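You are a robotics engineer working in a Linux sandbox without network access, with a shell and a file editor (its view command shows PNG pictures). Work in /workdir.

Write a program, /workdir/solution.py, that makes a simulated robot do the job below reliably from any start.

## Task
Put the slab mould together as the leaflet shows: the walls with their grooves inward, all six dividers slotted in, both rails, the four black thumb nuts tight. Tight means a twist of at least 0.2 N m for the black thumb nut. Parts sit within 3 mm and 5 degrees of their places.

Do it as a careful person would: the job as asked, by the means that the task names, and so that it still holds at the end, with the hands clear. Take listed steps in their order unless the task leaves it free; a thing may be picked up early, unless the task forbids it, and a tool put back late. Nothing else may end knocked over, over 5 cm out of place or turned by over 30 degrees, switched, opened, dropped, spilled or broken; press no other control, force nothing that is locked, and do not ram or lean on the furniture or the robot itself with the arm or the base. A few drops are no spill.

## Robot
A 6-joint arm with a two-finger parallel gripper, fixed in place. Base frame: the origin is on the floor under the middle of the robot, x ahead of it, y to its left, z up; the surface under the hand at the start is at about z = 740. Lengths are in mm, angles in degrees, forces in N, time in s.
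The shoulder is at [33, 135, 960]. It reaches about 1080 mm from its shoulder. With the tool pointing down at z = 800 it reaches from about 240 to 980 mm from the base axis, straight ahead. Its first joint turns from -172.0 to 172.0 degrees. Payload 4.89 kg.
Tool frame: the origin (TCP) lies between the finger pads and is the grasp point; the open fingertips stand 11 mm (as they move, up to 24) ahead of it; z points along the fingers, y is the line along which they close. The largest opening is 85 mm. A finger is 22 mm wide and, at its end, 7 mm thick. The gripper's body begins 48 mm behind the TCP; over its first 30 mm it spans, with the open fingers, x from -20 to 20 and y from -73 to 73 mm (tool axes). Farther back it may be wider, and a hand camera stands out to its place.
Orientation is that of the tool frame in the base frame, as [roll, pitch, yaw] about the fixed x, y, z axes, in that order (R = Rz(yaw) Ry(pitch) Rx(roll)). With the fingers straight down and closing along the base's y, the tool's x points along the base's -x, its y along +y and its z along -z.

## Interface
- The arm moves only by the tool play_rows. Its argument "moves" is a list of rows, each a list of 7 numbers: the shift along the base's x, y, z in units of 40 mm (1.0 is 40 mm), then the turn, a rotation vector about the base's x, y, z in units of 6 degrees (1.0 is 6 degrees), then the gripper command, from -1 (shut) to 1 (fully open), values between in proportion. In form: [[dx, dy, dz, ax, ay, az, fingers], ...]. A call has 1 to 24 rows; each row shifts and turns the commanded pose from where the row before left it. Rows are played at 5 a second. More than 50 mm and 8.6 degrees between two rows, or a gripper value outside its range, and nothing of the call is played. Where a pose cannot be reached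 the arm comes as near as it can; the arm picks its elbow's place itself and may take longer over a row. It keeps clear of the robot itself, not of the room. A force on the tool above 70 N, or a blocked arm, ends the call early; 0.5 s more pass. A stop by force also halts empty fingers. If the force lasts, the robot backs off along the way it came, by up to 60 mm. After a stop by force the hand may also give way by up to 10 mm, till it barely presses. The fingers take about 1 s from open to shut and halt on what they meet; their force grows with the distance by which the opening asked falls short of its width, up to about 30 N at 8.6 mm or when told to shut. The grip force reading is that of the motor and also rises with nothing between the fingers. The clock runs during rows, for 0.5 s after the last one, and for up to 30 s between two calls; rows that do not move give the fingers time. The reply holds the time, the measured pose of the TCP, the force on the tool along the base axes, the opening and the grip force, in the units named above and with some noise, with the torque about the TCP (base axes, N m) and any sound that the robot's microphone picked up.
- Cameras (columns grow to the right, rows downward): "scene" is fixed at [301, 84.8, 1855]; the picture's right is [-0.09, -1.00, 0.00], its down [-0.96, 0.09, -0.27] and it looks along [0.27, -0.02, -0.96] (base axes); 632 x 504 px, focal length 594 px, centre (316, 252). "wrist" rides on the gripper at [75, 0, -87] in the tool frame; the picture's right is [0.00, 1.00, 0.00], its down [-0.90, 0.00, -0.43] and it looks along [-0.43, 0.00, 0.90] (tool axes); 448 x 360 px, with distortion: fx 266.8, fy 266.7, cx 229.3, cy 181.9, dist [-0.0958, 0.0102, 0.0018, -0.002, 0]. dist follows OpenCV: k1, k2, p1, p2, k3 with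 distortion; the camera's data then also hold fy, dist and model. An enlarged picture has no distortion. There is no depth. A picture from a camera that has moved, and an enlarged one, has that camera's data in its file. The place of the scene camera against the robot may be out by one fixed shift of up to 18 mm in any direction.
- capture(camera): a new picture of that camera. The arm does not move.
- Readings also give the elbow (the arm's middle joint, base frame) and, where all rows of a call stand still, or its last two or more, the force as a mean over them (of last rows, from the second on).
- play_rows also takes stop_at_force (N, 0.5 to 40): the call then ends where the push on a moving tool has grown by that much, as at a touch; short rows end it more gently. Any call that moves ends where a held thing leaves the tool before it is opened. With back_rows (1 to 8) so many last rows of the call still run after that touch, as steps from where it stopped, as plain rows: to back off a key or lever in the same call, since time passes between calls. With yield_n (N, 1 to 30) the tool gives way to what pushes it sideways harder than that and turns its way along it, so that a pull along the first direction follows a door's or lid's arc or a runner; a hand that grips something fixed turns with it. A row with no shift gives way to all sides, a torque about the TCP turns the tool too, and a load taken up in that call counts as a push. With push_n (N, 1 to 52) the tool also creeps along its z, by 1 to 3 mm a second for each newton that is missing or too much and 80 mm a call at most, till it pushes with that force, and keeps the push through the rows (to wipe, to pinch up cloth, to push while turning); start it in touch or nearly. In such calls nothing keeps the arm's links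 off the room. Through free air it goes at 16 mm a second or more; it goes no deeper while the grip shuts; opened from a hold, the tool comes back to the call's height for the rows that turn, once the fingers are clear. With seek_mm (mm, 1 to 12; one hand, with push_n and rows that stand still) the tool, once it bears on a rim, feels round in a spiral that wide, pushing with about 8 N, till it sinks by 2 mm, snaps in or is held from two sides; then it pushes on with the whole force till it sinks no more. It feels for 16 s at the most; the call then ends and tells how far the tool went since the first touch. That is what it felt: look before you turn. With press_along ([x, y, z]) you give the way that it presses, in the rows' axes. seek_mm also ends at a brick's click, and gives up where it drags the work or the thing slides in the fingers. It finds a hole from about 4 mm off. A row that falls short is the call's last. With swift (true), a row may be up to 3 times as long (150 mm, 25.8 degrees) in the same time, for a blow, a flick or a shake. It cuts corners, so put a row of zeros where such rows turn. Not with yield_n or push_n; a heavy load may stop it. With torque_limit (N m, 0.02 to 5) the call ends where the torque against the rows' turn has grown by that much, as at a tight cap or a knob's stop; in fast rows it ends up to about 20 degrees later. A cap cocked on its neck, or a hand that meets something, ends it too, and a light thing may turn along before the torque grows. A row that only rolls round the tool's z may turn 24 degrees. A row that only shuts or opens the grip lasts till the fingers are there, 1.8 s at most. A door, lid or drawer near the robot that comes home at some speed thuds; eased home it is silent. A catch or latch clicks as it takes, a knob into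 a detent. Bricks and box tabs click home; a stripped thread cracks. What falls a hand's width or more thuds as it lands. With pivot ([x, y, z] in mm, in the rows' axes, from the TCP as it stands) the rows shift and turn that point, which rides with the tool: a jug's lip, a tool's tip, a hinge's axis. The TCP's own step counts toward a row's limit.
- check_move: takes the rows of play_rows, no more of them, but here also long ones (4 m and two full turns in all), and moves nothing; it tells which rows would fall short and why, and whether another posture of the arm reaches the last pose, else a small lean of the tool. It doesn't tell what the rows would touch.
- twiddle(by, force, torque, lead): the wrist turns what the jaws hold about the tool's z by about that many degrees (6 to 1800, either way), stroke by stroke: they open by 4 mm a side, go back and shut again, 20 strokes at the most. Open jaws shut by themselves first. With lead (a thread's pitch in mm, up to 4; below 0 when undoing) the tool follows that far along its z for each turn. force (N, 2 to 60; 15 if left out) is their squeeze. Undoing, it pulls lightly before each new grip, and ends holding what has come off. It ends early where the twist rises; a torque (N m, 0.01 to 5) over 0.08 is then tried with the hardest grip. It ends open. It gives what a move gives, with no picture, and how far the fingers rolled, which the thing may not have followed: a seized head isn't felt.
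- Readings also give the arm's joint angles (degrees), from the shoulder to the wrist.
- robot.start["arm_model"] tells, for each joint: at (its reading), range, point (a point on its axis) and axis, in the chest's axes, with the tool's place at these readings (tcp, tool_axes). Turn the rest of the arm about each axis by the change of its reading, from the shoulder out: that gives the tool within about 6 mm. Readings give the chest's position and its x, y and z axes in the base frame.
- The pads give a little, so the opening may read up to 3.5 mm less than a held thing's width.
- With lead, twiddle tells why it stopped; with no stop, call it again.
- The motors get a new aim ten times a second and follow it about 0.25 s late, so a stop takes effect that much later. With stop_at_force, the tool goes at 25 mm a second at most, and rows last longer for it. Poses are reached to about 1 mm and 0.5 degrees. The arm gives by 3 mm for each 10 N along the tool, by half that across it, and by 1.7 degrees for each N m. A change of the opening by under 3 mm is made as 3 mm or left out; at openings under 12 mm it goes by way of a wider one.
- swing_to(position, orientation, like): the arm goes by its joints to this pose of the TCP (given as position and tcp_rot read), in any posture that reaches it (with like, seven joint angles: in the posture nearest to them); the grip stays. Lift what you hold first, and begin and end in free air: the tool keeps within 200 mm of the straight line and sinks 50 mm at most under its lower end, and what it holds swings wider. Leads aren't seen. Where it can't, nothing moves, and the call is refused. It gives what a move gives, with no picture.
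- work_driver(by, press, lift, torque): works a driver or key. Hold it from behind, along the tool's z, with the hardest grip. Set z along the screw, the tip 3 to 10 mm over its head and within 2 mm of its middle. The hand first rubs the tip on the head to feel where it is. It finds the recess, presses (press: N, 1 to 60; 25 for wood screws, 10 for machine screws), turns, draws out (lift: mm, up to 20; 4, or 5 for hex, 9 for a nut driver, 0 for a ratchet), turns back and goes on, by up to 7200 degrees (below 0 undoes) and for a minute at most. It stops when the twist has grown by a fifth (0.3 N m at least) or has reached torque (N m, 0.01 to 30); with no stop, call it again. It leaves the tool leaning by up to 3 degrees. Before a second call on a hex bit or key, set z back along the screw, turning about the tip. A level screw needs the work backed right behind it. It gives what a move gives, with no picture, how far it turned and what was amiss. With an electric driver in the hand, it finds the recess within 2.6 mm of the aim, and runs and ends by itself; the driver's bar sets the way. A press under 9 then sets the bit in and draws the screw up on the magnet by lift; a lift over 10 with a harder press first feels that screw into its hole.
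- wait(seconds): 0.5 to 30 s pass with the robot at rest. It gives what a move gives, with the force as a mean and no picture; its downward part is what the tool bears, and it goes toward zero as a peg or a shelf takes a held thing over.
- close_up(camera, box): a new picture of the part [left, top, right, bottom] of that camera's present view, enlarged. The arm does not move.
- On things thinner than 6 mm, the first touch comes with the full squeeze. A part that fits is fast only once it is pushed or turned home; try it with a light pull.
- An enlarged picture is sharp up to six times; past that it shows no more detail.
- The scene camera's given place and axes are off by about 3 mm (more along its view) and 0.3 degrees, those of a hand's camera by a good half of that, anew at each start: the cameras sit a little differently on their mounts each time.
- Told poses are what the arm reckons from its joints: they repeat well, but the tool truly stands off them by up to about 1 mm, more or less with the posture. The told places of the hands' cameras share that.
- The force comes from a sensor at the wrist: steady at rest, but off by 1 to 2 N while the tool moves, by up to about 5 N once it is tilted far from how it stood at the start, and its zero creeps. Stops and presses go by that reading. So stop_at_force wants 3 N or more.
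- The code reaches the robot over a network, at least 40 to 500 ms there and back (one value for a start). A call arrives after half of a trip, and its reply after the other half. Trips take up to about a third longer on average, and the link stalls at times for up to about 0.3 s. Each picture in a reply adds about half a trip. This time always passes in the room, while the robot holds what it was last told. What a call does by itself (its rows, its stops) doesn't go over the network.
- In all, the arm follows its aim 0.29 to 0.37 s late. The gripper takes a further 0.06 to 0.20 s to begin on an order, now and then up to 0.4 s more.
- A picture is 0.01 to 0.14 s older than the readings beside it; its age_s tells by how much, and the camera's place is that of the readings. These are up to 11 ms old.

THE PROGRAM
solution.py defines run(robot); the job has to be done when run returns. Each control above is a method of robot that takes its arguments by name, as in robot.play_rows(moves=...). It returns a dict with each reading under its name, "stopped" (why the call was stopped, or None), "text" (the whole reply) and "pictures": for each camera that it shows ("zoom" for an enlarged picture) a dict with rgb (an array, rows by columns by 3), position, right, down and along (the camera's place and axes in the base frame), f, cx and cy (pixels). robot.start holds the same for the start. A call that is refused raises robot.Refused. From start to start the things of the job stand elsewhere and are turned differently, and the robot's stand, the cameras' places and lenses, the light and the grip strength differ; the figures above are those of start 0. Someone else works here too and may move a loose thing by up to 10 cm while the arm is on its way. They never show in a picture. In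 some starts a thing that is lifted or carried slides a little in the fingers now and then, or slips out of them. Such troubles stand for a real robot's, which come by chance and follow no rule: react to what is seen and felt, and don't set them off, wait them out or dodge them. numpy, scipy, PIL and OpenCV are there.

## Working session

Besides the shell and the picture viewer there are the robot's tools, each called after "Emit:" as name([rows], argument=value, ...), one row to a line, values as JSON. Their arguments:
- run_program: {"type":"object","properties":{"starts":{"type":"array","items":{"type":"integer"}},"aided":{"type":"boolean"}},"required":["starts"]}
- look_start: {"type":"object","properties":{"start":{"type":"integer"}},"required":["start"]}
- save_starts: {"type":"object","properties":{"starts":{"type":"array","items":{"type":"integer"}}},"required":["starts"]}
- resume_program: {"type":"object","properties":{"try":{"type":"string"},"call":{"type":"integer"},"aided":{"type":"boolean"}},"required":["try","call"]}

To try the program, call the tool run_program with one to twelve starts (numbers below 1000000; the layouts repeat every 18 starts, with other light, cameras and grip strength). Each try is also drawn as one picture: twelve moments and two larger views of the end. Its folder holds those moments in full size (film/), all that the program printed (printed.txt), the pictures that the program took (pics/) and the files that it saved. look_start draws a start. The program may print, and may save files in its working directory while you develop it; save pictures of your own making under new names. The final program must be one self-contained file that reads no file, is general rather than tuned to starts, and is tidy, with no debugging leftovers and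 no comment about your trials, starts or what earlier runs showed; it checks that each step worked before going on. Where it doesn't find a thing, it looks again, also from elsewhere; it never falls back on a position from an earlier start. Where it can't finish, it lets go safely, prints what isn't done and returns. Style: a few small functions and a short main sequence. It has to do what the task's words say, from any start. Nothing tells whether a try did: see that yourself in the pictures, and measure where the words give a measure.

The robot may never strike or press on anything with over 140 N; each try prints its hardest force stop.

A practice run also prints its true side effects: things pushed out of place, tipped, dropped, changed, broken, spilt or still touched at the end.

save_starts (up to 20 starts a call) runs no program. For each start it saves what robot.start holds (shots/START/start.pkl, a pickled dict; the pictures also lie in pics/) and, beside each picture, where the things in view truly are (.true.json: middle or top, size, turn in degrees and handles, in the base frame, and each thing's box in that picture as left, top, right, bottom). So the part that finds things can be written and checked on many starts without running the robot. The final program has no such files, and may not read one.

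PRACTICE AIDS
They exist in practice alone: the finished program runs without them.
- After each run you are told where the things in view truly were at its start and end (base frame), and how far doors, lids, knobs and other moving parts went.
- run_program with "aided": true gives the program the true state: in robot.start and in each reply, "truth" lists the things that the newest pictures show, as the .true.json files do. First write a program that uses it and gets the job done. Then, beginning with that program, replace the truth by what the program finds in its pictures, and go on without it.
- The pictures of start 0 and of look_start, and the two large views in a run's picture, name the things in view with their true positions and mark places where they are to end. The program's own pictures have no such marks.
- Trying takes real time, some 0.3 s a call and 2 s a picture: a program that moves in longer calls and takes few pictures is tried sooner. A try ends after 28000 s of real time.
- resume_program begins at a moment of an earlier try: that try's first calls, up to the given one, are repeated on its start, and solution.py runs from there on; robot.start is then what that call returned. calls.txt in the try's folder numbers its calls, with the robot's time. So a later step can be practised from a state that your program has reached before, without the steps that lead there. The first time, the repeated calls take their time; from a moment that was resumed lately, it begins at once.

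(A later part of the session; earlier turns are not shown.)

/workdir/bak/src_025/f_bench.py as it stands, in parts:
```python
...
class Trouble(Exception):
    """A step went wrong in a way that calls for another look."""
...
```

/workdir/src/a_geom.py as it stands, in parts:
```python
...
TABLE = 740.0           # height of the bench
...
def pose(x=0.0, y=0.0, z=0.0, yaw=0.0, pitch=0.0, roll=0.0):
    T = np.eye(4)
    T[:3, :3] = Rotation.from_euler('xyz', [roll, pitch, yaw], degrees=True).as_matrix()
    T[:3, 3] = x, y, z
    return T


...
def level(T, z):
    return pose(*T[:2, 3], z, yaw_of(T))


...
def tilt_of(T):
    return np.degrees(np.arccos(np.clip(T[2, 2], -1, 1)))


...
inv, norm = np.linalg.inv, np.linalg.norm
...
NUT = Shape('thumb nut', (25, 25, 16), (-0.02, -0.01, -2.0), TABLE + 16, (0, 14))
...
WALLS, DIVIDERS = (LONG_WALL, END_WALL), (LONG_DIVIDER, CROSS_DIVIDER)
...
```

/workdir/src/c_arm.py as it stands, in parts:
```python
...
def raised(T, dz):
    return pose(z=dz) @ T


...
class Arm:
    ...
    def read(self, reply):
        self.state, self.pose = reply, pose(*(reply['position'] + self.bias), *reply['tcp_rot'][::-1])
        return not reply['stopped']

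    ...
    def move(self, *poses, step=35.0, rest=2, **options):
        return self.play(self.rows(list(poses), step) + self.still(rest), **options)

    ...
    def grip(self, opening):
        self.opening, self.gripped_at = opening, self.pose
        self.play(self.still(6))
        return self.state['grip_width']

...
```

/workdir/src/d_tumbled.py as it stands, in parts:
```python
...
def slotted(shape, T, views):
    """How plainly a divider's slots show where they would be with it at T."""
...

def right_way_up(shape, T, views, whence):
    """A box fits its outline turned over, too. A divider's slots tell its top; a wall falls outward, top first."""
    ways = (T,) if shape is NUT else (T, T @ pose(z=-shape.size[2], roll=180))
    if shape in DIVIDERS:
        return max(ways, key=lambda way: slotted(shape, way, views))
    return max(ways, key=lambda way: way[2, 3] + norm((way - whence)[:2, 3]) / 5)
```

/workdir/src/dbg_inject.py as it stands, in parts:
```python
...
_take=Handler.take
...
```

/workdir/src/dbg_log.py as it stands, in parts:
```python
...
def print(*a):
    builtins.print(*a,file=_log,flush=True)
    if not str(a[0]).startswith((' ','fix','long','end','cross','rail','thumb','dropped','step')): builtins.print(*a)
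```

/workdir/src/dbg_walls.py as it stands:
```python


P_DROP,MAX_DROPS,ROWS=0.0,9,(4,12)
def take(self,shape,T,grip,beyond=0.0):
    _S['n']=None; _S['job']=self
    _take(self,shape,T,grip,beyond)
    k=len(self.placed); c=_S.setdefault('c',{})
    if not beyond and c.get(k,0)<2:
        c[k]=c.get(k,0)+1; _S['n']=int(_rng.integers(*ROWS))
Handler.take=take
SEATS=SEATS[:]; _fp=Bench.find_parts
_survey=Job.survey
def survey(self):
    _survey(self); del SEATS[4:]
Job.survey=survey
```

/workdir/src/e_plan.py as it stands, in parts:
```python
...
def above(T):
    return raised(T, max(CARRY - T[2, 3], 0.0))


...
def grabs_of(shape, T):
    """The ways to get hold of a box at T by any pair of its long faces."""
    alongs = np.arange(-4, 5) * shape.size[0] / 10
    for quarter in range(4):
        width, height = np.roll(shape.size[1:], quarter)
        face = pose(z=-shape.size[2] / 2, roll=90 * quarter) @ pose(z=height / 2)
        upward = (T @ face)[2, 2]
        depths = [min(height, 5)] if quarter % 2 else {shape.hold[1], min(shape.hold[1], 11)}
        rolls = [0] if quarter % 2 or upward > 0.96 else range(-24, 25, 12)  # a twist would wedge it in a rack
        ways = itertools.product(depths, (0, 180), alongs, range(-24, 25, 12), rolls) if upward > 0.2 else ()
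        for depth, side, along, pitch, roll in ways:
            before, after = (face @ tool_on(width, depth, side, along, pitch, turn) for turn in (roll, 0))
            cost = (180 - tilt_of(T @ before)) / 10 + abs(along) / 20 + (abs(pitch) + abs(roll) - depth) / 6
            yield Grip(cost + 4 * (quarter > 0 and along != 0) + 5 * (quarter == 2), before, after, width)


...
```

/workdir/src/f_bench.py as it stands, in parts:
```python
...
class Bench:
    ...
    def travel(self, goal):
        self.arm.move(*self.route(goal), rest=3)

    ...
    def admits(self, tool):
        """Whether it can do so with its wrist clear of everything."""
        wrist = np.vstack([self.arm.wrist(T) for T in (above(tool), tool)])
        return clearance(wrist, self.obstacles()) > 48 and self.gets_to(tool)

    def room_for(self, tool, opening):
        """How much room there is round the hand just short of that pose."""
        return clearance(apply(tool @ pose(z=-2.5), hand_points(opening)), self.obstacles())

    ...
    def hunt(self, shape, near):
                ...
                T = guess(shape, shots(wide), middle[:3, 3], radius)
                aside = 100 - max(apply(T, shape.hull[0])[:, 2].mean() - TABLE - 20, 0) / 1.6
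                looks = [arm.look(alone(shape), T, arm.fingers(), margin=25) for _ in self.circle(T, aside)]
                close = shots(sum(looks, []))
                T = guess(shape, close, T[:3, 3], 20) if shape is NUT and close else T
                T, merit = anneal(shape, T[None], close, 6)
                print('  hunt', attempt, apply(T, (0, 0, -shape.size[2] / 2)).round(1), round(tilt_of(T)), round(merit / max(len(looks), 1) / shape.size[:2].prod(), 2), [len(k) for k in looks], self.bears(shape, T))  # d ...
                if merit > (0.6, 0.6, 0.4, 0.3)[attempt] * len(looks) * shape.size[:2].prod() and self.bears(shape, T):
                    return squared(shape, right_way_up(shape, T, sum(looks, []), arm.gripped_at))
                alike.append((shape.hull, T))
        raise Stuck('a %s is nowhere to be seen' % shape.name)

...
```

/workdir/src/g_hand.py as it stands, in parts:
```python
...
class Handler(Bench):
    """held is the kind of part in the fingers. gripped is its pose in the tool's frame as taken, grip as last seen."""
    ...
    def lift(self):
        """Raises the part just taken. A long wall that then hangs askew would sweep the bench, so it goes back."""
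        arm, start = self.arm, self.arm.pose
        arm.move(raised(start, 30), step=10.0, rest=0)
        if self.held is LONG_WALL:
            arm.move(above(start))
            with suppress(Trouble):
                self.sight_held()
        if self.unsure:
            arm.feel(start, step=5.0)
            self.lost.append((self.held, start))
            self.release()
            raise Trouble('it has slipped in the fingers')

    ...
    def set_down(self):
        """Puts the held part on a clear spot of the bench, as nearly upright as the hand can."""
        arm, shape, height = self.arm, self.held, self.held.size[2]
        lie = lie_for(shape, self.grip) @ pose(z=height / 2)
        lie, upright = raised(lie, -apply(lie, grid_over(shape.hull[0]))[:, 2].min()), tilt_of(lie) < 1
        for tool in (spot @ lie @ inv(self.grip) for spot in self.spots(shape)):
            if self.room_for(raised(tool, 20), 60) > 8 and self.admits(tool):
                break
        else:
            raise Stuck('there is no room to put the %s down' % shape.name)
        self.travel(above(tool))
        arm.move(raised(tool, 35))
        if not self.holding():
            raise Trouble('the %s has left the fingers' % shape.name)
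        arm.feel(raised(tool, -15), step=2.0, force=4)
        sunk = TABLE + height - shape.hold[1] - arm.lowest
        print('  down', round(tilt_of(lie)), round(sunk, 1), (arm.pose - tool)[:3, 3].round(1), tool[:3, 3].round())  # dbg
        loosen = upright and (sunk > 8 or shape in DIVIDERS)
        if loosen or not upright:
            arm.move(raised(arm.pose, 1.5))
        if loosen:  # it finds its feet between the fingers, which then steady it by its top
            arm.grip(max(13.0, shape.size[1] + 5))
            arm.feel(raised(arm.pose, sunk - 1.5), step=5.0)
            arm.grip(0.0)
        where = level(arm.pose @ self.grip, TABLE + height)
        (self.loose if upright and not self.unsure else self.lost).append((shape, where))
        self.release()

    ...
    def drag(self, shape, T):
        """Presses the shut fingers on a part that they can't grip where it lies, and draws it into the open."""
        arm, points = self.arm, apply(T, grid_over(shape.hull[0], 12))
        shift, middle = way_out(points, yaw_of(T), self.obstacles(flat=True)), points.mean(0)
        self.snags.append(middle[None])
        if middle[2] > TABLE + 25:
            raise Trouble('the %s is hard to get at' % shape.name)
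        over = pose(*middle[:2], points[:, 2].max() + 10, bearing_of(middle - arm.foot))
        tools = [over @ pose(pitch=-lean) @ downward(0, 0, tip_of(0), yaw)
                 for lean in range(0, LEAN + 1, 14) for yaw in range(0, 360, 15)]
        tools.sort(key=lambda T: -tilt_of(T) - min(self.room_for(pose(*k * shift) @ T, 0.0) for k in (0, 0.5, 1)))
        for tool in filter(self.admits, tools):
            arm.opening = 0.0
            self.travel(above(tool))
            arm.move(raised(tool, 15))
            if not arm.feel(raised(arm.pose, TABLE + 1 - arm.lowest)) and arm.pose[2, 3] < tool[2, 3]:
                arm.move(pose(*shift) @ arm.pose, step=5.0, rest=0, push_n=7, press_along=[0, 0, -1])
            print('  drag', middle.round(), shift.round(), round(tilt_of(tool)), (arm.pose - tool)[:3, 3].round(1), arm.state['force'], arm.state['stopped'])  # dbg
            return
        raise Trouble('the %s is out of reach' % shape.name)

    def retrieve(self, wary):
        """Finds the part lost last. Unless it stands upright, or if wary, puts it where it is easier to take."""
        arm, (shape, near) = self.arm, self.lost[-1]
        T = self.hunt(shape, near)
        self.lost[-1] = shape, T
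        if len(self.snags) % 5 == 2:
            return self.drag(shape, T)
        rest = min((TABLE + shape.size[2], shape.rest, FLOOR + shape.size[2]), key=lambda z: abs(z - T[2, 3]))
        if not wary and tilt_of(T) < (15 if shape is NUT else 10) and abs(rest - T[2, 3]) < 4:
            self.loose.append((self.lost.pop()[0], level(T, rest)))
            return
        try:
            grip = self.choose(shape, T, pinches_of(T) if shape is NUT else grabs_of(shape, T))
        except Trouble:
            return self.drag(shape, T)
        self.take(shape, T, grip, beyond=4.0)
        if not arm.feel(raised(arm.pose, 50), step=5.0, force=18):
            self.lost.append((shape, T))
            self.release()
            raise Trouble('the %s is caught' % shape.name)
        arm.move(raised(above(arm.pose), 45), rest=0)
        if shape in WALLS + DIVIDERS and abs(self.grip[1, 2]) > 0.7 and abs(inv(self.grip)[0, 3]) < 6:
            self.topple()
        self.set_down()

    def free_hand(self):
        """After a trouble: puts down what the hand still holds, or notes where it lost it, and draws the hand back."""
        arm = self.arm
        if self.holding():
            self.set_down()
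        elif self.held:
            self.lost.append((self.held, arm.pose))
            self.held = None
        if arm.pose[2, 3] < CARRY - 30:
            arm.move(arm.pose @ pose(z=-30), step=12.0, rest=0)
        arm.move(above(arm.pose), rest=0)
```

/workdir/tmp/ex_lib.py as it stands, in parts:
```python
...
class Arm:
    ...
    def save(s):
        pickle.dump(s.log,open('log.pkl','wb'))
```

```bash
cd /workdir; for s in 96 99 107 108 95; do echo "== $s"; grep  'step\|DROP\|truth\|toppled\|lerr\|  down\|drag\|HARD\|wall: [^i]' runs/041_start$s/log.txt | cut -c1-110; done
```

```text
== 96
step long wall 102.0
  DROP [547.  58. 906.] [-212.  -49.  146.]
  truth [([553, 183, 762], 0, [-337, -38, 3])]
  DROP [548.  88. 905.] [-242.  -46.  146.]
  truth [([551, 178, 762], 0, [-332, -40, 3])]
  down 0 4.2 [0.2 0.5 0. ] [517. 232. 776.]
step long wall 449.6
  DROP [531. 182. 905.] [-337.  -60.  146.]
  truth [([521, 233, 762], 0, [-388, -68, 3])]
  DROP [526. 209. 905.] [-364.  -63.  146.]
  truth [([519, 232, 762], 0, [-387, -70, 3])]
  down 0 3.7 [ 0.3 -0.2  0.4] [390. -15. 776.]
step end wall 761.8
  DROP [ 645. -437.  905.] [287.  26. 145.]
  truth [([685, -441, 757], 62, [293, 66, -3])]
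  toppled 15.7
  down 0 16.0 [-0.4  0.2  3. ] [391. -11. 763.]
  DROP [471. -31. 905.] [-127. -129.  145.]
  truth [([394, -14, 762], 0, [-147, -206, 3])]
  down 0 4.7 [-0.   0.2 -0.2] [390. -15. 776.]
step end wall 1118.6
  DROP [ 643. -446.  906.] [296.  24. 146.]
  truth [([774, -480, 762], 0, [336, 153, 2])]
  DROP [ 645. -476.  906.] [326.  24. 146.]
  truth [([774, -482, 762], 0, [338, 153, 2])]
  down 0 4.4 [-0.3 -0.  -0.2] [ 338. -514.  776.]
== 99
step long wall 112.6
  DROP [508. 138. 905.] [-242.  -35.  145.]
  truth [([562, 233, 752], 90, [-338, 17, -7])]
  toppled 25.9
  down 0 15.9 [ 0.2 -0.9 -0.8] [488. 274. 765.]
  DROP [460. 223. 905.] [-326.  -85.  145.]
  truth [([503, 250, 752], 90, [-354, -42, -7])]
  toppled 25.6
  down 0 15.7 [ 0.5 -0.2 -0.4] [489. 274. 765.]
step long wall 574.2
  DROP [386. 179. 905.] [-280. -158.  145.]
  truth [([357, 280, 762], 0, [-380, -190, 2])]
long wall: the fingers missed the long wall
  truth [([302, 311, 762], 0, [-410, -245, 2])]
  down 0 3.9 [ 0.   0.2 -0.1] [444. 228. 776.]
  DROP [439. 229. 906.] [-331. -106.  146.]
  truth [([446, 229, 762], 0, [-331, -99, 3])]
  down 0 3.8 [-0.4 -0.5  0.2] [443. 228. 776.]
step end wall 1038.6
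  DROP [ 605. -408.  905.] [302.  75. 146.]
  truth [([697, -420, 748], 90, [312, 168, -11])]
  toppled 15.7
  down 0 16.2 [-0.4  0.4  3.6] [453. 328. 760.]
  DROP [ 671. -393.  905.] [285. 141. 146.]
  truth [([819, -372, 748], 90, [261, 289, -11])]
  toppled 15.7
  down 0 16.1 [ 0.1 -0.2  3.9] [403. 233. 760.]
step end wall 1448.9
  DROP [473. 124. 905.] [-227.  -69.  146.]
  truth [([461, 252, 762], 0, [-355, -84, 2])]
  DROP [481.  47. 905.] [-151.  -60.  145.]
  truth [([468, 169, 762], 0, [-272, -75, 2])]
  down 0 4.5 [ 0.1 -0.6 -0.4] [453. 328. 776.]
== 107
step long wall 111.8
  DROP [ 537. -144.  905.] [ -86. -246.  146.]
  truth [([518, -171, 762], 0, [-56, -234, 2])]
  DROP [ 547. -212.  905.] [ -57. -184.  145.]
  truth [([516, -173, 762], 0, [-53, -233, 2])]
  down 0 3.0 [-0.2  0.1  1.1] [ 385. -232.  776.]
step long wall 457.5
long wall: the long wall needs a better grip
  DROP [ 925. -124.  906.] [-422.  -51.  148.]
  truth [([1067, -251, 762], 0, [-472, 133, 5])]
  DROP [1040. -218.  904.] [-467.   90.  147.]
  truth [([1068, -251, 762], 0, [-473, 133, 5])]
  down 0 3.7 [ 0.1 -0.  -0.6] [679.  26. 779.]
step end wall 766.3
  DROP [ 528. -521.  905.] [128.  65. 145.]
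  truth [([452, -625, 748], 90, [247, 111, -13])]
end wall: the fingers met something
  truth [([452, -625, 748], 90, [247, 111, -13])]
  down 90 7.5 [0.1 0.3 1.4] [567. -70. 769.]
  truth [([556, -118, 748], 90, [-117, -257, -11])]
  toppled 15.7
  down 0 16.1 [ 0.9 -0.2  3.8] [ 555. -120.  760.]
  lerr [ 1.2 -1. ] 180
  DROP [ 604. -220.  905.] [-100. -146.  145.]
  truth [([623, -134, 748], 90, [-164, -207, -11])]
  down 90 7.7 [ 0.  -0.5  0.8] [ 551. -136.  769.]
  truth [([556, -119, 748], 90, [-116, -256, -11])]
  toppled 15.7
  down 0 16.3 [ 0.9 -0.7  4.1] [ 555. -118.  760.]
  lerr [-0.1  0.3] 180
step end wall 1460.9
  DROP [ 437. -656.  905.] [277. 128. 145.]
  truth [([485, -708, 748], 90, [265, 198, -12])]
  toppled 15.7
  down 0 16.3 [ 1.3 -0.1  3.1] [ 555. -120.  761.]
  DROP [ 553. -215.  906.] [ -60. -178.  146.]
  truth [([527, -120, 748], 90, [-91, -271, -11])]
  toppled 15.7
  down 0 16.5 [0.5 0.5 3.4] [ 555. -120.  760.]
== 108
step long wall 92.2
  DROP [472. 290. 905.] [-245. -149.  146.]
  truth [([472, 320, 762], 0, [-275, -150, 3])]
  DROP [485. 258. 905.] [-213. -138.  146.]
  truth [([472, 326, 762], 0, [-281, -150, 3])]
long wall: the fingers met something
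  truth [([485, 382, 762], 0, [-337, -136, 3])]
  down 0 3.4 [ 0.7 -0.4  0.4] [418. -26. 776.]
step long wall 453.1
  DROP [600. 285. 906.] [-238.  -22.  146.]
  truth [([588, 368, 762], 0, [-322, -33, 2])]
  DROP [593. 312. 905.] [-266.  -28.  146.]
  truth [([588, 372, 762], 0, [-326, -33, 2])]
  down 0 4.3 [-0.3  0.7 -0.2] [509. 372. 776.]
step end wall 722.9
  DROP [ 735. -238.  905.] [286. 106. 145.]
  truth [([742, -272, 762], 0, [320, 112, 2])]
  DROP [ 742. -271.  905.] [319. 113. 146.]
  truth [([742, -272, 762], 0, [320, 112, 2])]
  down 0 3.5 [0.3 0.6 0.6] [508. 373. 776.]
step end wall 1013.0
  DROP [ 881. -230.  905.] [280. 252. 145.]
  truth [([911, -232, 762], 0, [282, 282, 2])]
  DROP [ 819. -228.  905.] [278. 190. 145.]
  truth [([911, -231, 762], 0, [282, 281, 2])]
  down 0 3.6 [0.5 0.1 0.9] [508. 373. 776.]
== 95
step long wall 92.0
  DROP [393.  -3. 905.] [ 240. -177.  146.]
  truth [([403, 30, 762], 0, [227, -209, 3])]
  DROP [400.  -4. 905.] [ 233. -175.  147.]
  truth [([403, 27, 762], 0, [227, -206, 3])]
  down 0 2.9 [0.4 0.4 1. ] [403.  15. 776.]
step long wall 410.7
  DROP [607. 138. 905.] [  13. -295.  145.]
  truth [([642, 169, 752], 90, [-25, -323, -7])]
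  toppled 23.5
  down 0 15.7 [-0.1  0.2 -6.8] [489. 263. 771.]
  DROP [511. 123. 905.] [ 110. -290.  146.]
  truth [([485, 259, 762], 0, [122, -428, 3])]
  down 0 3.5 [-0.1  0.8  0.5] [489. 263. 776.]
step end wall 774.6
  DROP [ 698. -389.  904.] [-24. 238. 145.]
  truth [([773, -420, 762], 0, [-95, 276, 2])]
  DROP [ 723. -418.  906.] [-46. 269. 146.]
  truth [([773, -420, 762], 0, [-96, 276, 2])]
  down 0 4.9 [-0.5  0.8 -0.9] [489. 263. 776.]
step end wall 1057.2
  DROP [506. 172. 905.] [ 110. -340.  146.]
  truth [([489, 263, 762], 0, [118, -432, 3])]
  DROP [506. 172. 906.] [ 109. -340.  146.]
  truth [([492, 264, 762], 0, [115, -433, 3])]
  down 0 3.4 [ 0.1  0.4 -0.1] [490. 262. 777.]
```

```bash
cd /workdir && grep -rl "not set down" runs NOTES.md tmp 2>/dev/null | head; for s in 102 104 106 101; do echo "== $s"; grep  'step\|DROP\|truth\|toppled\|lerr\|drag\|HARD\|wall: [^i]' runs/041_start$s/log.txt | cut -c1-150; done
```

```text
== 102
step long wall 103.6
  DROP [602. 178. 905.] [-42. 258. 146.]
  truth [([605, 213, 762], 0, [-43, 293, 3])]
  DROP [608. 179. 905.] [-36. 259. 146.]
  truth [([605, 211, 762], 0, [-43, 291, 3])]
step long wall 429.8
  DROP [490. 295. 906.] [-165.  363.  147.]
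  truth [([469, 287, 762], 0, [-185, 354, 4])]
  DROP [489. 295. 906.] [-166.  363.  147.]
  truth [([444, 300, 752], 90, [-212, 364, -6])]
  toppled 25.6
step end wall 786.1
  DROP [ 750. -358.  905.] [ 157. -262.  144.]
  truth [([772, -374, 762], 0, [180, -275, 1])]
  DROP [ 696. -276.  904.] [  95. -185.  144.]
  truth [([742, -348, 762], 0, [148, -252, 1])]
step end wall 1074.7
  DROP [ 792. -383.  906.] [ 202. -282.  145.]
  truth [([921, -394, 748], 90, [330, -280, -13])]
  drag [ 922. -396.  747.] [-82.  57.   0.] 166 [-81.   56.2  -6.9] [3.4, 0.0, 6.9] None
  truth [([838, -338, 748], 90, [242, -233, -13])]
  toppled 15.6
  lerr [-0.8  0.9] 180
  DROP [582. 176. 905.] [-63. 254. 146.]
  truth [([568, 203, 762], 180, [-80, 279, 3])]
  lerr [0.1 0.8] 180
== 104
step long wall 98.0
  DROP [408.  91. 905.] [-271. -179.  146.]
  truth [([420, 139, 752], 90, [-319, -165, -8])]
  toppled 25.5
long wall: the fingers met something
  truth [([384, 113, 762], 0, [-294, -202, 3])]
  lerr [-0.5  2.4] 0
  DROP [441. -33. 905.] [-147. -150.  145.]
  truth [([368, 21, 762], 0, [-203, -221, 2])]
step long wall 600.7
  DROP [557. 149. 905.] [-325.  -28.  146.]
  truth [([558, 184, 762], 0, [-360, -26, 3])]
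  DROP [566. 123. 905.] [-298.  -20.  146.]
  truth [([556, 185, 762], 0, [-361, -27, 3])]
step end wall 906.4
  lerr [-0.5  2.2] 0
  DROP [ 703. -204.  905.] [ 33. 107. 145.]
  truth [([772, -213, 762], 0, [44, 176, 3])]
  DROP [ 716. -215.  905.] [ 43. 119. 146.]
  truth [([765, -214, 762], 0, [44, 169, 3])]
step end wall 1185.1
  lerr [-1.8 -0.4] 0
  DROP [ 786. -491.  905.] [322. 181. 146.]
  truth [([868, -508, 748], 90, [342, 262, -11])]
  truth [([487, 168, 748], 90, [-346, -97, -11])]
  toppled 15.6
  lerr [-0.2  1.6] 180
  DROP [494. 138. 906.] [-316.  -91.  146.]
  truth [([486, 164, 762], 180, [-342, -98, 3])]
  lerr [-0.1 -1.2] 180
== 106
step long wall 102.8
  DROP [485. -47. 906.] [  69. -255.  146.]
  truth [([507, -29, 752], 90, [43, -266, -8])]
  toppled 27.3
  lerr [-0.7  0.2] 180
  DROP [533.  23. 905.] [   5. -310.  146.]
  truth [([481, 105, 752], 90, [34, -402, -8])]
long wall: the fingers missed the long wall
  truth [([431, 76, 752], 90, [90, -387, -8])]
  toppled 28.8
  lerr [ 0.6 -0.4] 180
step long wall 595.3
  DROP [961. 160. 904.] [-444. -334.  144.]
  truth [([941, 123, 752], 90, [-415, -303, -8])]
  toppled 25.5
  DROP [501. 147. 905.] [   5. -438.  145.]
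  truth [([512, 111, 762], 0, [3, -400, 2])]
step end wall 969.3
  DROP [ 784. -485.  906.] [-109.  245.  146.]
  truth [([859, -489, 748], 90, [-181, 268, -12]), ([909, -554, 762], 0, [-213, 343, 2])]
  truth [([506, 12, 748], 90, [34, -306, -12]), ([909, -554, 762], 0, [-213, 343, 2])]
  toppled 15.6
end wall: the fingers met something
  truth [([909, -554, 762], 0, [-213, 343, 2])]
  drag [ 911. -554.  762.] [-92. -38.   0.] 152 [-91.4 -38.1 -46.2] [1.8, 0.5, 6.1] None
  truth [([906, -561, 748], 90, [-208, 349, -12])]
  drag [ 908. -561.  747.] [-40.  -5.   0.] 152 [-38.2  -4.8  -4.3] [2.4, -1.1, 5.6] None
  truth [([867, -564, 748], 90, [-170, 342, -12])]
  drag [ 869. -564.  747.] [-26.  31.   0.] 152 [-25.3  29.6  -3.3] [1.6, -3.2, 6.5] None
  truth [([842, -535, 748], 90, [-153, 308, -12])]
  truth [([490, -637, 748], 90, [213, 318, -12])]
  toppled 15.6
  lerr [-0.4  0.7] 180
  DROP [426.  14. 905.] [ 110. -329.  145.]
  truth [([385, 12, 748], 90, [151, -337, -12])]
  toppled 15.6
  lerr [ 0.9 -0.6] 180
step end wall 1939.7
  lerr [0.2 0.6] 180
  DROP [514.  21. 905.] [  24. -313.  145.]
  truth [([510, 85, 762], 180, [12, -376, 2])]
  lerr [-0.2  1.1] 180
  DROP [513.  42. 906.] [  18. -333.  146.]
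  truth [([549, 109, 748], 90, [-33, -389, -12])]
  toppled 15.6
  lerr [-0.4  0.5] 180
== 101
step long wall 98.0
  DROP [577. 466. 906.] [  34. -323.  146.]
  truth [([579, 501, 762], 0, [31, -358, 2])]
  DROP [590. 377. 905.] [  24. -234.  145.]
  truth [([576, 504, 762], 0, [34, -362, 2])]
long wall: the fingers met something
  truth [([480, 428, 762], 0, [132, -288, 2])]
step long wall 545.7
  DROP [433. 497. 905.] [ 178. -358.  145.]
  truth [([430, 543, 762], 0, [179, -404, 2])]
  DROP [402. 562. 904.] [ 207. -423.  145.]
  truth [([431, 545, 762], 0, [178, -406, 2])]
step end wall 871.7
  DROP [ 734. -137.  905.] [-109.  283.  146.]
  truth [([790, -137, 762], 0, [-165, 284, 3])]
  DROP [704. -12. 905.] [-81. 157. 146.]
  truth [([713, -136, 762], 0, [-88, 281, 3])]
step end wall 1168.8
  DROP [ 804. -146.  905.] [-179.  293.  146.]
  truth [([965, -102, 750], 88, [-341, 253, -9])]
```

```bash
cd /workdir && grep  'step\|DROP\|hunt\|truth\|toppled\|lerr\|drag\|HARD\|wall: [^i]\|  grip\|closed' runs/041_start92/log.txt | cut -c1-190 | sed -n '/step end wall/,$p' | tail -130 | head -90
```

```text
  grip 19.5 0.0 16.0 True 0 [ 0.  0. -5.]
  grip 19.7 0.0 16.0 True 0 [ 0.  0. -5.]
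  closed 15.9 [0.7, 0.1, 0.0] 21.6 [-0.05 -0.18 -0.3   0.1  -0.07  0.23]
  DROP [ 621. -317.  905.] [ 60. 191. 145.]
  hunt 0 [ 680.8 -388.2  762.3] 0 1.67 [1, 1, 1, 1] True
  truth [([680, -388, 762], 0, [122, 259, 2])]
  grip 19.5 0.0 16.0 True 0 [ 0.  0. -5.]
  grip 19.8 0.0 16.0 True 0 [ 0.  0. -5.]
  closed 15.9 [1.0, 0.6, 0.2] 21.7 [ 0.12  0.22 -0.06 -0.11 -0.02  0.15]
  DROP [ 640. -342.  905.] [ 82. 214. 145.]
  hunt 0 [ 681.3 -385.8  762.1] 0 1.64 [1, 1, 1, 1] True
  truth [([680, -386, 762], 0, [120, 259, 2])]
  grip 19.1 -4.8 16.0 False 0 [ 0.  0. -5.]
  closed 15.9 [0.7, 0.0, 0.1] 21.8 [-0.51 -0.12  4.07 -0.21 -0.26  0.27]
  grip 19.5 0.1 16.0 True 0 [ 0.  0. -5.]
  grip 19.6 0.1 16.0 True 0 [ 0.  0. -5.]
  closed 15.9 [0.8, 0.0, -0.2] 21.5 [-0.42  0.59 -0.2  -0.46  0.05  0.17]
step end wall 1143.3
  grip 8.1 4.1 16.0 True 12 [-0. -2. -3.]
  grip 6.6 4.1 16.0 True 12 [-0. -2. -3.]
  closed 15.9 [0.4, 0.8, 1.3] 21.2 [-0.58  1.2  -0.11 -0.07 -0.19 -0.15]
  DROP [ 716. -537.  905.] [264. 316. 144.]
  hunt 0 [ 818.5 -523.7  750.8] 88 3.18 [2, 1, 1, 1] True
  truth [([817, -523, 751], 88, [236, 414, -10])]
  HARD stopped in row 6: the force on the tool passed its limit at 70 N (the readings are from after the st [825.7, -528.5, 782.3] [-0.4, 0.8, 1.6]
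  drag [ 819. -524.  751.] [ 34. -22.   0.] 166 [ 12.6  -8.  -12. ] [-0.4, 0.8, 1.6] stopped in row 6: the force on the tool passed its limit at 70 N (the readings are from after the stop); 
  hunt 0 [ 830.7 -533.9  747.4] 90 3.25 [1, 1, 1, 2] True
  truth [([829, -533, 748], 90, [245, 427, -13])]
  drag [ 831. -534.  747.] [15. -2.  0.] 166 [15.1 -2.5 -6.8] [-2.4, 1.6, 6.8] None
  hunt 0 [ 844.9 -536.5  748. ] 90 3.39 [1, 1, 1, 2] True
  truth [([843, -536, 748], 90, [246, 441, -13])]
  drag [ 845. -536.  748.] [12.  9.  0.] 166 [11.   7.8 -7.3] [-0.9, -2.0, 6.9] None
  hunt 0 [ 855.1 -529.7  747.9] 91 3.47 [1, 1, 1, 2] True
  truth [([853, -529, 748], 90, [237, 450, -13])]
  drag [ 855. -530.  748.] [ -6. -14.   0.] 166 [ -4.9 -12.6  -7.6] [0.7, 2.8, 6.9] None
  hunt 0 [ 850.4 -541.6  748.5] 90 0.14 [1, 1, 1, 2] True
  hunt 0 [ 754.6 -662.3  896. ] 162 0.0 [2, 2, 2, 2] False
  hunt 1 [695.5  77.5 768.1] 1 0.28 [2, 1, 1, 1] True
  hunt 1 [ 850.7 -541.5  748. ] 90 0.13 [1, 1, 1, 2] True
  hunt 2 [ 850.8 -542.   747.9] 91 3.4 [1, 1, 1, 2] True
  truth [([849, -542, 748], 90, [251, 448, -13])]
  drag [ 851. -542.  748.] [ 2. 15.  0.] 166 [ 2.1 13.6 -8.6] [-0.7, -1.0, 5.3] None
  hunt 0 [ 852.6 -529.5  747.9] 91 3.44 [1, 1, 1, 2] True
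  truth [([851, -529, 748], 90, [238, 448, -13])]
  drag [ 853. -530.  748.] [ -6. -14.   0.] 166 [ -4.9 -14.   -7.9] [1.7, 2.8, 6.7] None
  hunt 0 [ 848.1 -543.5  747.7] 91 3.37 [1, 1, 1, 2] True
  truth [([846, -543, 748], 90, [252, 445, -13])]
  drag [ 848. -544.  748.] [ 2. 15.  0.] 166 [ 2.  13.6 -8.2] [0.0, -0.4, 4.6] None
  hunt 0 [ 850.1 -530.7  747.6] 91 3.42 [1, 1, 1, 2] True
  truth [([848, -530, 748], 90, [239, 445, -13])]
  drag [ 850. -531.  748.] [ -2. -15.   0.] 166 [ -1.7 -15.7  -7.5] [0.6, 2.7, 6.6] None
  hunt 0 [ 848.1 -546.3  747.5] 90 3.37 [1, 1, 1, 2] True
  truth [([847, -546, 748], 90, [255, 447, -13])]
  drag [ 848. -546.  748.] [ 2. 15.  0.] 166 [ 2.4 13.7 -8.1] [-0.5, 0.1, 4.6] None
  hunt 0 [ 850.8 -533.3  748.1] 89 0.26 [1, 1, 1, 2] True
  hunt 0 [ 745.8 -749.9  953.6] 133 0.02 [2, 1, 2, 2] False
  hunt 1 [701.3  68.4 762.6] 5 0.3 [2, 1, 1, 1] True
  hunt 1 [ 850.7 -533.1  748.6] 90 0.24 [1, 1, 1, 2] True
  hunt 2 [ 850.9 -533.8  747.5] 91 3.39 [1, 1, 1, 2] True
  truth [([849, -533, 748], 90, [242, 447, -13])]
  drag [ 851. -534.  747.] [ -2. -15.   0.] 166 [ -1.7 -14.7  -6.9] [-0.2, 2.7, 7.6] None
  hunt 0 [ 848.9 -547.4  747.6] 91 3.37 [1, 1, 1, 2] True
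  truth [([847, -547, 748], 90, [256, 447, -13])]
  drag [ 849. -547.  748.] [ 2. 15.  0.] 166 [ 2.1 14.  -8.1] [-0.9, -1.0, 6.3] None
  hunt 0 [ 851.1 -534.5  747.9] 91 3.38 [1, 1, 1, 2] True
  truth [([849, -534, 748], 90, [243, 447, -13])]
  drag [ 851. -535.  748.] [ -2. -15.   0.] 166 [ -1.6 -14.2  -7.5] [-0.9, 4.4, 7.7] None
  hunt 0 [ 849.2 -547.7  747.9] 90 3.41 [1, 1, 1, 2] True
  truth [([848, -547, 748], 90, [256, 448, -13])]
  drag [ 849. -548.  748.] [ 2. 15.  0.] 166 [ 1.9 13.1 -8.4] [-1.1, -1.5, 7.6] None
  hunt 0 [ 851.7 -536.   747.8] 90 3.45 [1, 1, 1, 2] True
  truth [([850, -536, 748], 90, [245, 448, -13])]
  drag [ 852. -536.  748.] [ -2. -15.   0.] 166 [ -1.9 -14.2  -7.6] [-0.6, 2.9, 7.5] None
  hunt 0 [ 851.2 -551.3  748.5] 93 0.49 [1, 1, 1, 2] True
  hunt 0 [ 636.9 -792.1  935. ] 147 -0.14 [2, 2, 2, 2] False
  hunt 1 [699.3  78.8 762. ] 2 0.27 [2, 1, 1, 1] True
  hunt 1 [ 851.2 -551.3  748.6] 94 0.51 [1, 1, 1, 2] True
  hunt 2 [ 849.4 -550.2  747.9] 90 3.48 [1, 1, 1, 2] True
  truth [([848, -550, 748], 90, [259, 448, -13])]
  drag [ 849. -550.  748.] [ 2. 15.  0.] 166 [ 1.9 13.7 -7.2] [-0.1, -1.2, 7.1] None
  hunt 0 [ 851.5 -536.3  747.8] 91 3.41 [1, 1, 1, 2] True
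  truth [([850, -536, 748], 90, [245, 448, -13])]
  drag [ 852. -536.  748.] [ -2. -15.   0.] 166 [ -2.2 -14.8  -7.1] [-0.5, 4.2, 7.0] None
  hunt 0 [ 849.3 -550.   748.1] 91 3.44 [1, 1, 1, 2] True
  truth [([848, -550, 748], 90, [259, 448, -13])]
  drag [ 849. -550.  748.] [ 2. 15.  0.] 166 [ 2.4 13.7 -7.6] [-0.6, -1.3, 7.0] None
  hunt 0 [ 851.  -536.4  747.6] 91 3.45 [1, 1, 1, 2] True
  truth [([849, -536, 748], 90, [245, 447, -13])]
  drag [ 851. -536.  748.] [ -2. -15.   0.] 166 [ -1.8 -14.6  -7.3] [-0.2, 2.9, 7.7] None
  hunt 0 [ 848.8 -550.3  747.8] 91 3.37 [1, 1, 1, 2] True
```

```bash
cd /workdir && tail -14 runs/041_start101/log.txt | cut -c1-150; python3 - <<'E'
from PIL import Image
import glob
a=[Image.open(sorted(glob.glob('runs/041_start%d/film/*'%s))[-1]).convert('RGB') for s in (101,92)]
print([i.size for i in a])
W=Image.new('RGB',(sum(i.width for i in a),a[0].height)); x=0
for i in a: W.paste(i,(x,0)); x+=i.width
W.save('tmp/v.png')
E
```

```text
  grip 0.0 26.0 16.0 True 0 [ 0.  0. -5.]
  closed 16.0 [-0.4, -0.4, -0.2] 42.0 [-0.24  0.61 -0.61  0.04  0.07 -0.15]
  DROP [ 804. -146.  905.] [-179.  293.  146.]
end wall: injected
  hunt 0 [ 925.2 -102.1  767.7] 4 0.12 [1, 1, 1] True
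  hunt 0 [531.4 -64.  889.9] 31 -0.24 [2, 2, 2, 2] False
  hunt 1 [ 964.1 -102.4  750.6] 93 0.12 [1, 1, 1] True
  hunt 1 [667.4 497.2 770.7] 8 0.15 [1, 1, 1, 1] True
  hunt 2 [913.7 -98.5 773.3] 9 0.18 [1, 1, 1] True
  hunt 2 [589.1 -88.9 888.3] 154 -0.3 [2, 2, 2, 2] False
  hunt 3 [ 963.5 -102.1  751.1] 93 0.09 [1, 1, 1] True
  hunt 3 [674.8 480.1 764.7] 179 0.14 [1, 1, 1, 1] True
  truth [([965, -102, 750], 88, [-341, 253, -9])]
Stopped: a end wall is nowhere to be seen. Not in place: end wall.
[(640, 400), (640, 400)]
```

View /workdir/tmp/v.png

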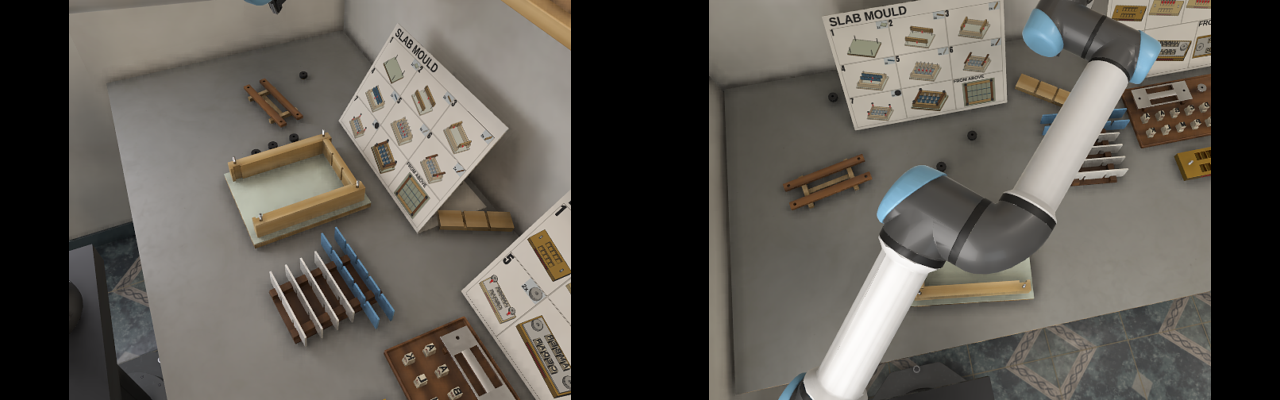

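```bash
cd /workdir && python3 - <<'E'
p='src/e_plan.py'; s=open(p).read()
old=s[s.index("        depths = [min(height, 5)] if quarter % 2"):s.index("            before, after = (face @ tool_on")]
new='''        rolls = [0] if upward > 0.96 else range(-24, 25, 12)  # a twist would wedge it in a rack
        bites = itertools.product({shape.hold[1], min(shape.hold[1], 11)}, rolls)
        if quarter % 2:
            bites = [(min(height, 5), 0)] + [(14, roll) for roll in (-12, 12) if shape in WALLS]
        ways = itertools.product(bites, (0, 180), alongs, range(-24, 25, 12)) if upward > 0.2 else ()
        for (depth, roll), side, along, pitch in ways:
'''
s=s.replace(old,new); open(p,'w').write(s)

p='src/g_hand.py'; s=open(p).read()
old=s[s.index("        tools.sort(key=lambda T: -tilt_of(T) - min("):s.index("            arm.opening = 0.0\n            self.travel(above(tool))")]
new='''        rooms = [(min(self.room_for(pose(*k * shift) @ tool, 0.0) for k in (0, 0.5, 1)), tool) for tool in tools]
        rooms.sort(key=lambda one: -min(one[0], 15) - tilt_of(one[1]) / 4)
        for tool in (tool for room, tool in rooms if room > 1.5 and self.admits(tool)):
'''
s=s.replace(old,new)
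s=s.replace("push_n=7, press_along=[0, 0, -1])","push_n=7, press_along=[0, 0, -1], stop_at_force=20)")
s=s.replace("""        if shape in WALLS + DIVIDERS and abs(self.grip[1, 2]) > 0.7 and abs(inv(self.grip)[0, 3]) < 6:
""","""        square = np.allclose(grip.before, grip.after) and abs(inv(self.grip)[0, 3]) < 6
        if shape in WALLS + DIVIDERS and abs(self.grip[1, 2]) > 0.7 and square:
""")
s=s.replace("""        where = level(arm.pose @ self.grip, TABLE + height)
        (self.loose if upright and not self.unsure else self.lost).append((shape, where))
""","""        if upright and not self.unsure:
            self.loose.append((shape, level(arm.pose @ self.grip, TABLE + height)))
        else:
            self.lost.append((shape, arm.pose @ self.grip))
""")
s=s.replace("self.lost.append((self.held, arm.pose))","self.lost.append((self.held, arm.pose @ self.grip))")
s=s.replace("self.lost.append((self.held, start))","self.lost.append((self.held, start @ self.grip))")
open(p,'w').write(s)

p='src/d_tumbled.py'; s=open(p).read()
old=s[s.index("def right_way_up("):]
new='''def right_way_up(shape, T, views, before, whence):
    """A box fits its outline turned over, too. Slots tell a divider's top; a wall lies as before, or fell top first."""
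    ways = (T,) if shape is NUT else (T, T @ pose(z=-shape.size[2], roll=180))
    if shape in DIVIDERS:
        return max(ways, key=lambda way: slotted(shape, way, views))
    return max(ways, key=lambda way: way[2, 3] + 15 * way[:2, 2] @ before[:2, 2] + norm((way - whence)[:2, 3]) / 5)
'''
s=s.replace(old,new); open(p,'w').write(s)
p='src/f_bench.py'; s=open(p).read()
s=s.replace("sum(looks, []), arm.gripped_at))","sum(looks, []), near, arm.gripped_at))")
open(p,'w').write(s)
E
./build.sh src/dbg_draw.py src/dbg_log.py src/dbg_inject.py src/dbg_walls.py; awk 'length>120 && !/# dbg$/' src/[a-z]_*.py
cat > src/dbg_far.py <<'E'


# only far end walls: knock over outward by letting go while moving outward
def take(self,shape,T,grip,beyond=0.0):
    _S['n']=None; _S['job']=self
    _take(self,shape,T,grip,beyond)
    if not beyond and norm(T[:2,3])>915 and not _S.get('done'):
        _S['done']=True; arm=self.arm
        out=T[:3,1]*np.sign(T[:2,1]@T[:2,3])*(1 if _start<60 or _start>=78 else -1)
        axis=np.cross((0,0,1),out); start=arm.pose; foot=T[:3,3]+out*shape.size[1]/2-(0,0,45)
        arm.grip(shape.size[1]+40); arm.move(arm.pose@pose(z=-60)); arm.grip(0.)
        a=pose(*(-out*(shape.size[1]/2+16)+(0,0,23)))@start
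        arm.move(raised(a,40),a); arm.move(pose(*out*34)@a,step=4.); arm.move(raised(arm.pose,60))
        print('  DROP',T[:3,3].round()); self.held=None; self.lost.append((shape,T)); arm.gripped_at=T
        raise Trouble('injected')
Handler.take=take
E
./build.sh src/dbg_draw.py src/dbg_log.py src/dbg_inject.py src/dbg_walls.py src/dbg_far.py
```

```text
1704 solution.py
1720 solution.py
```

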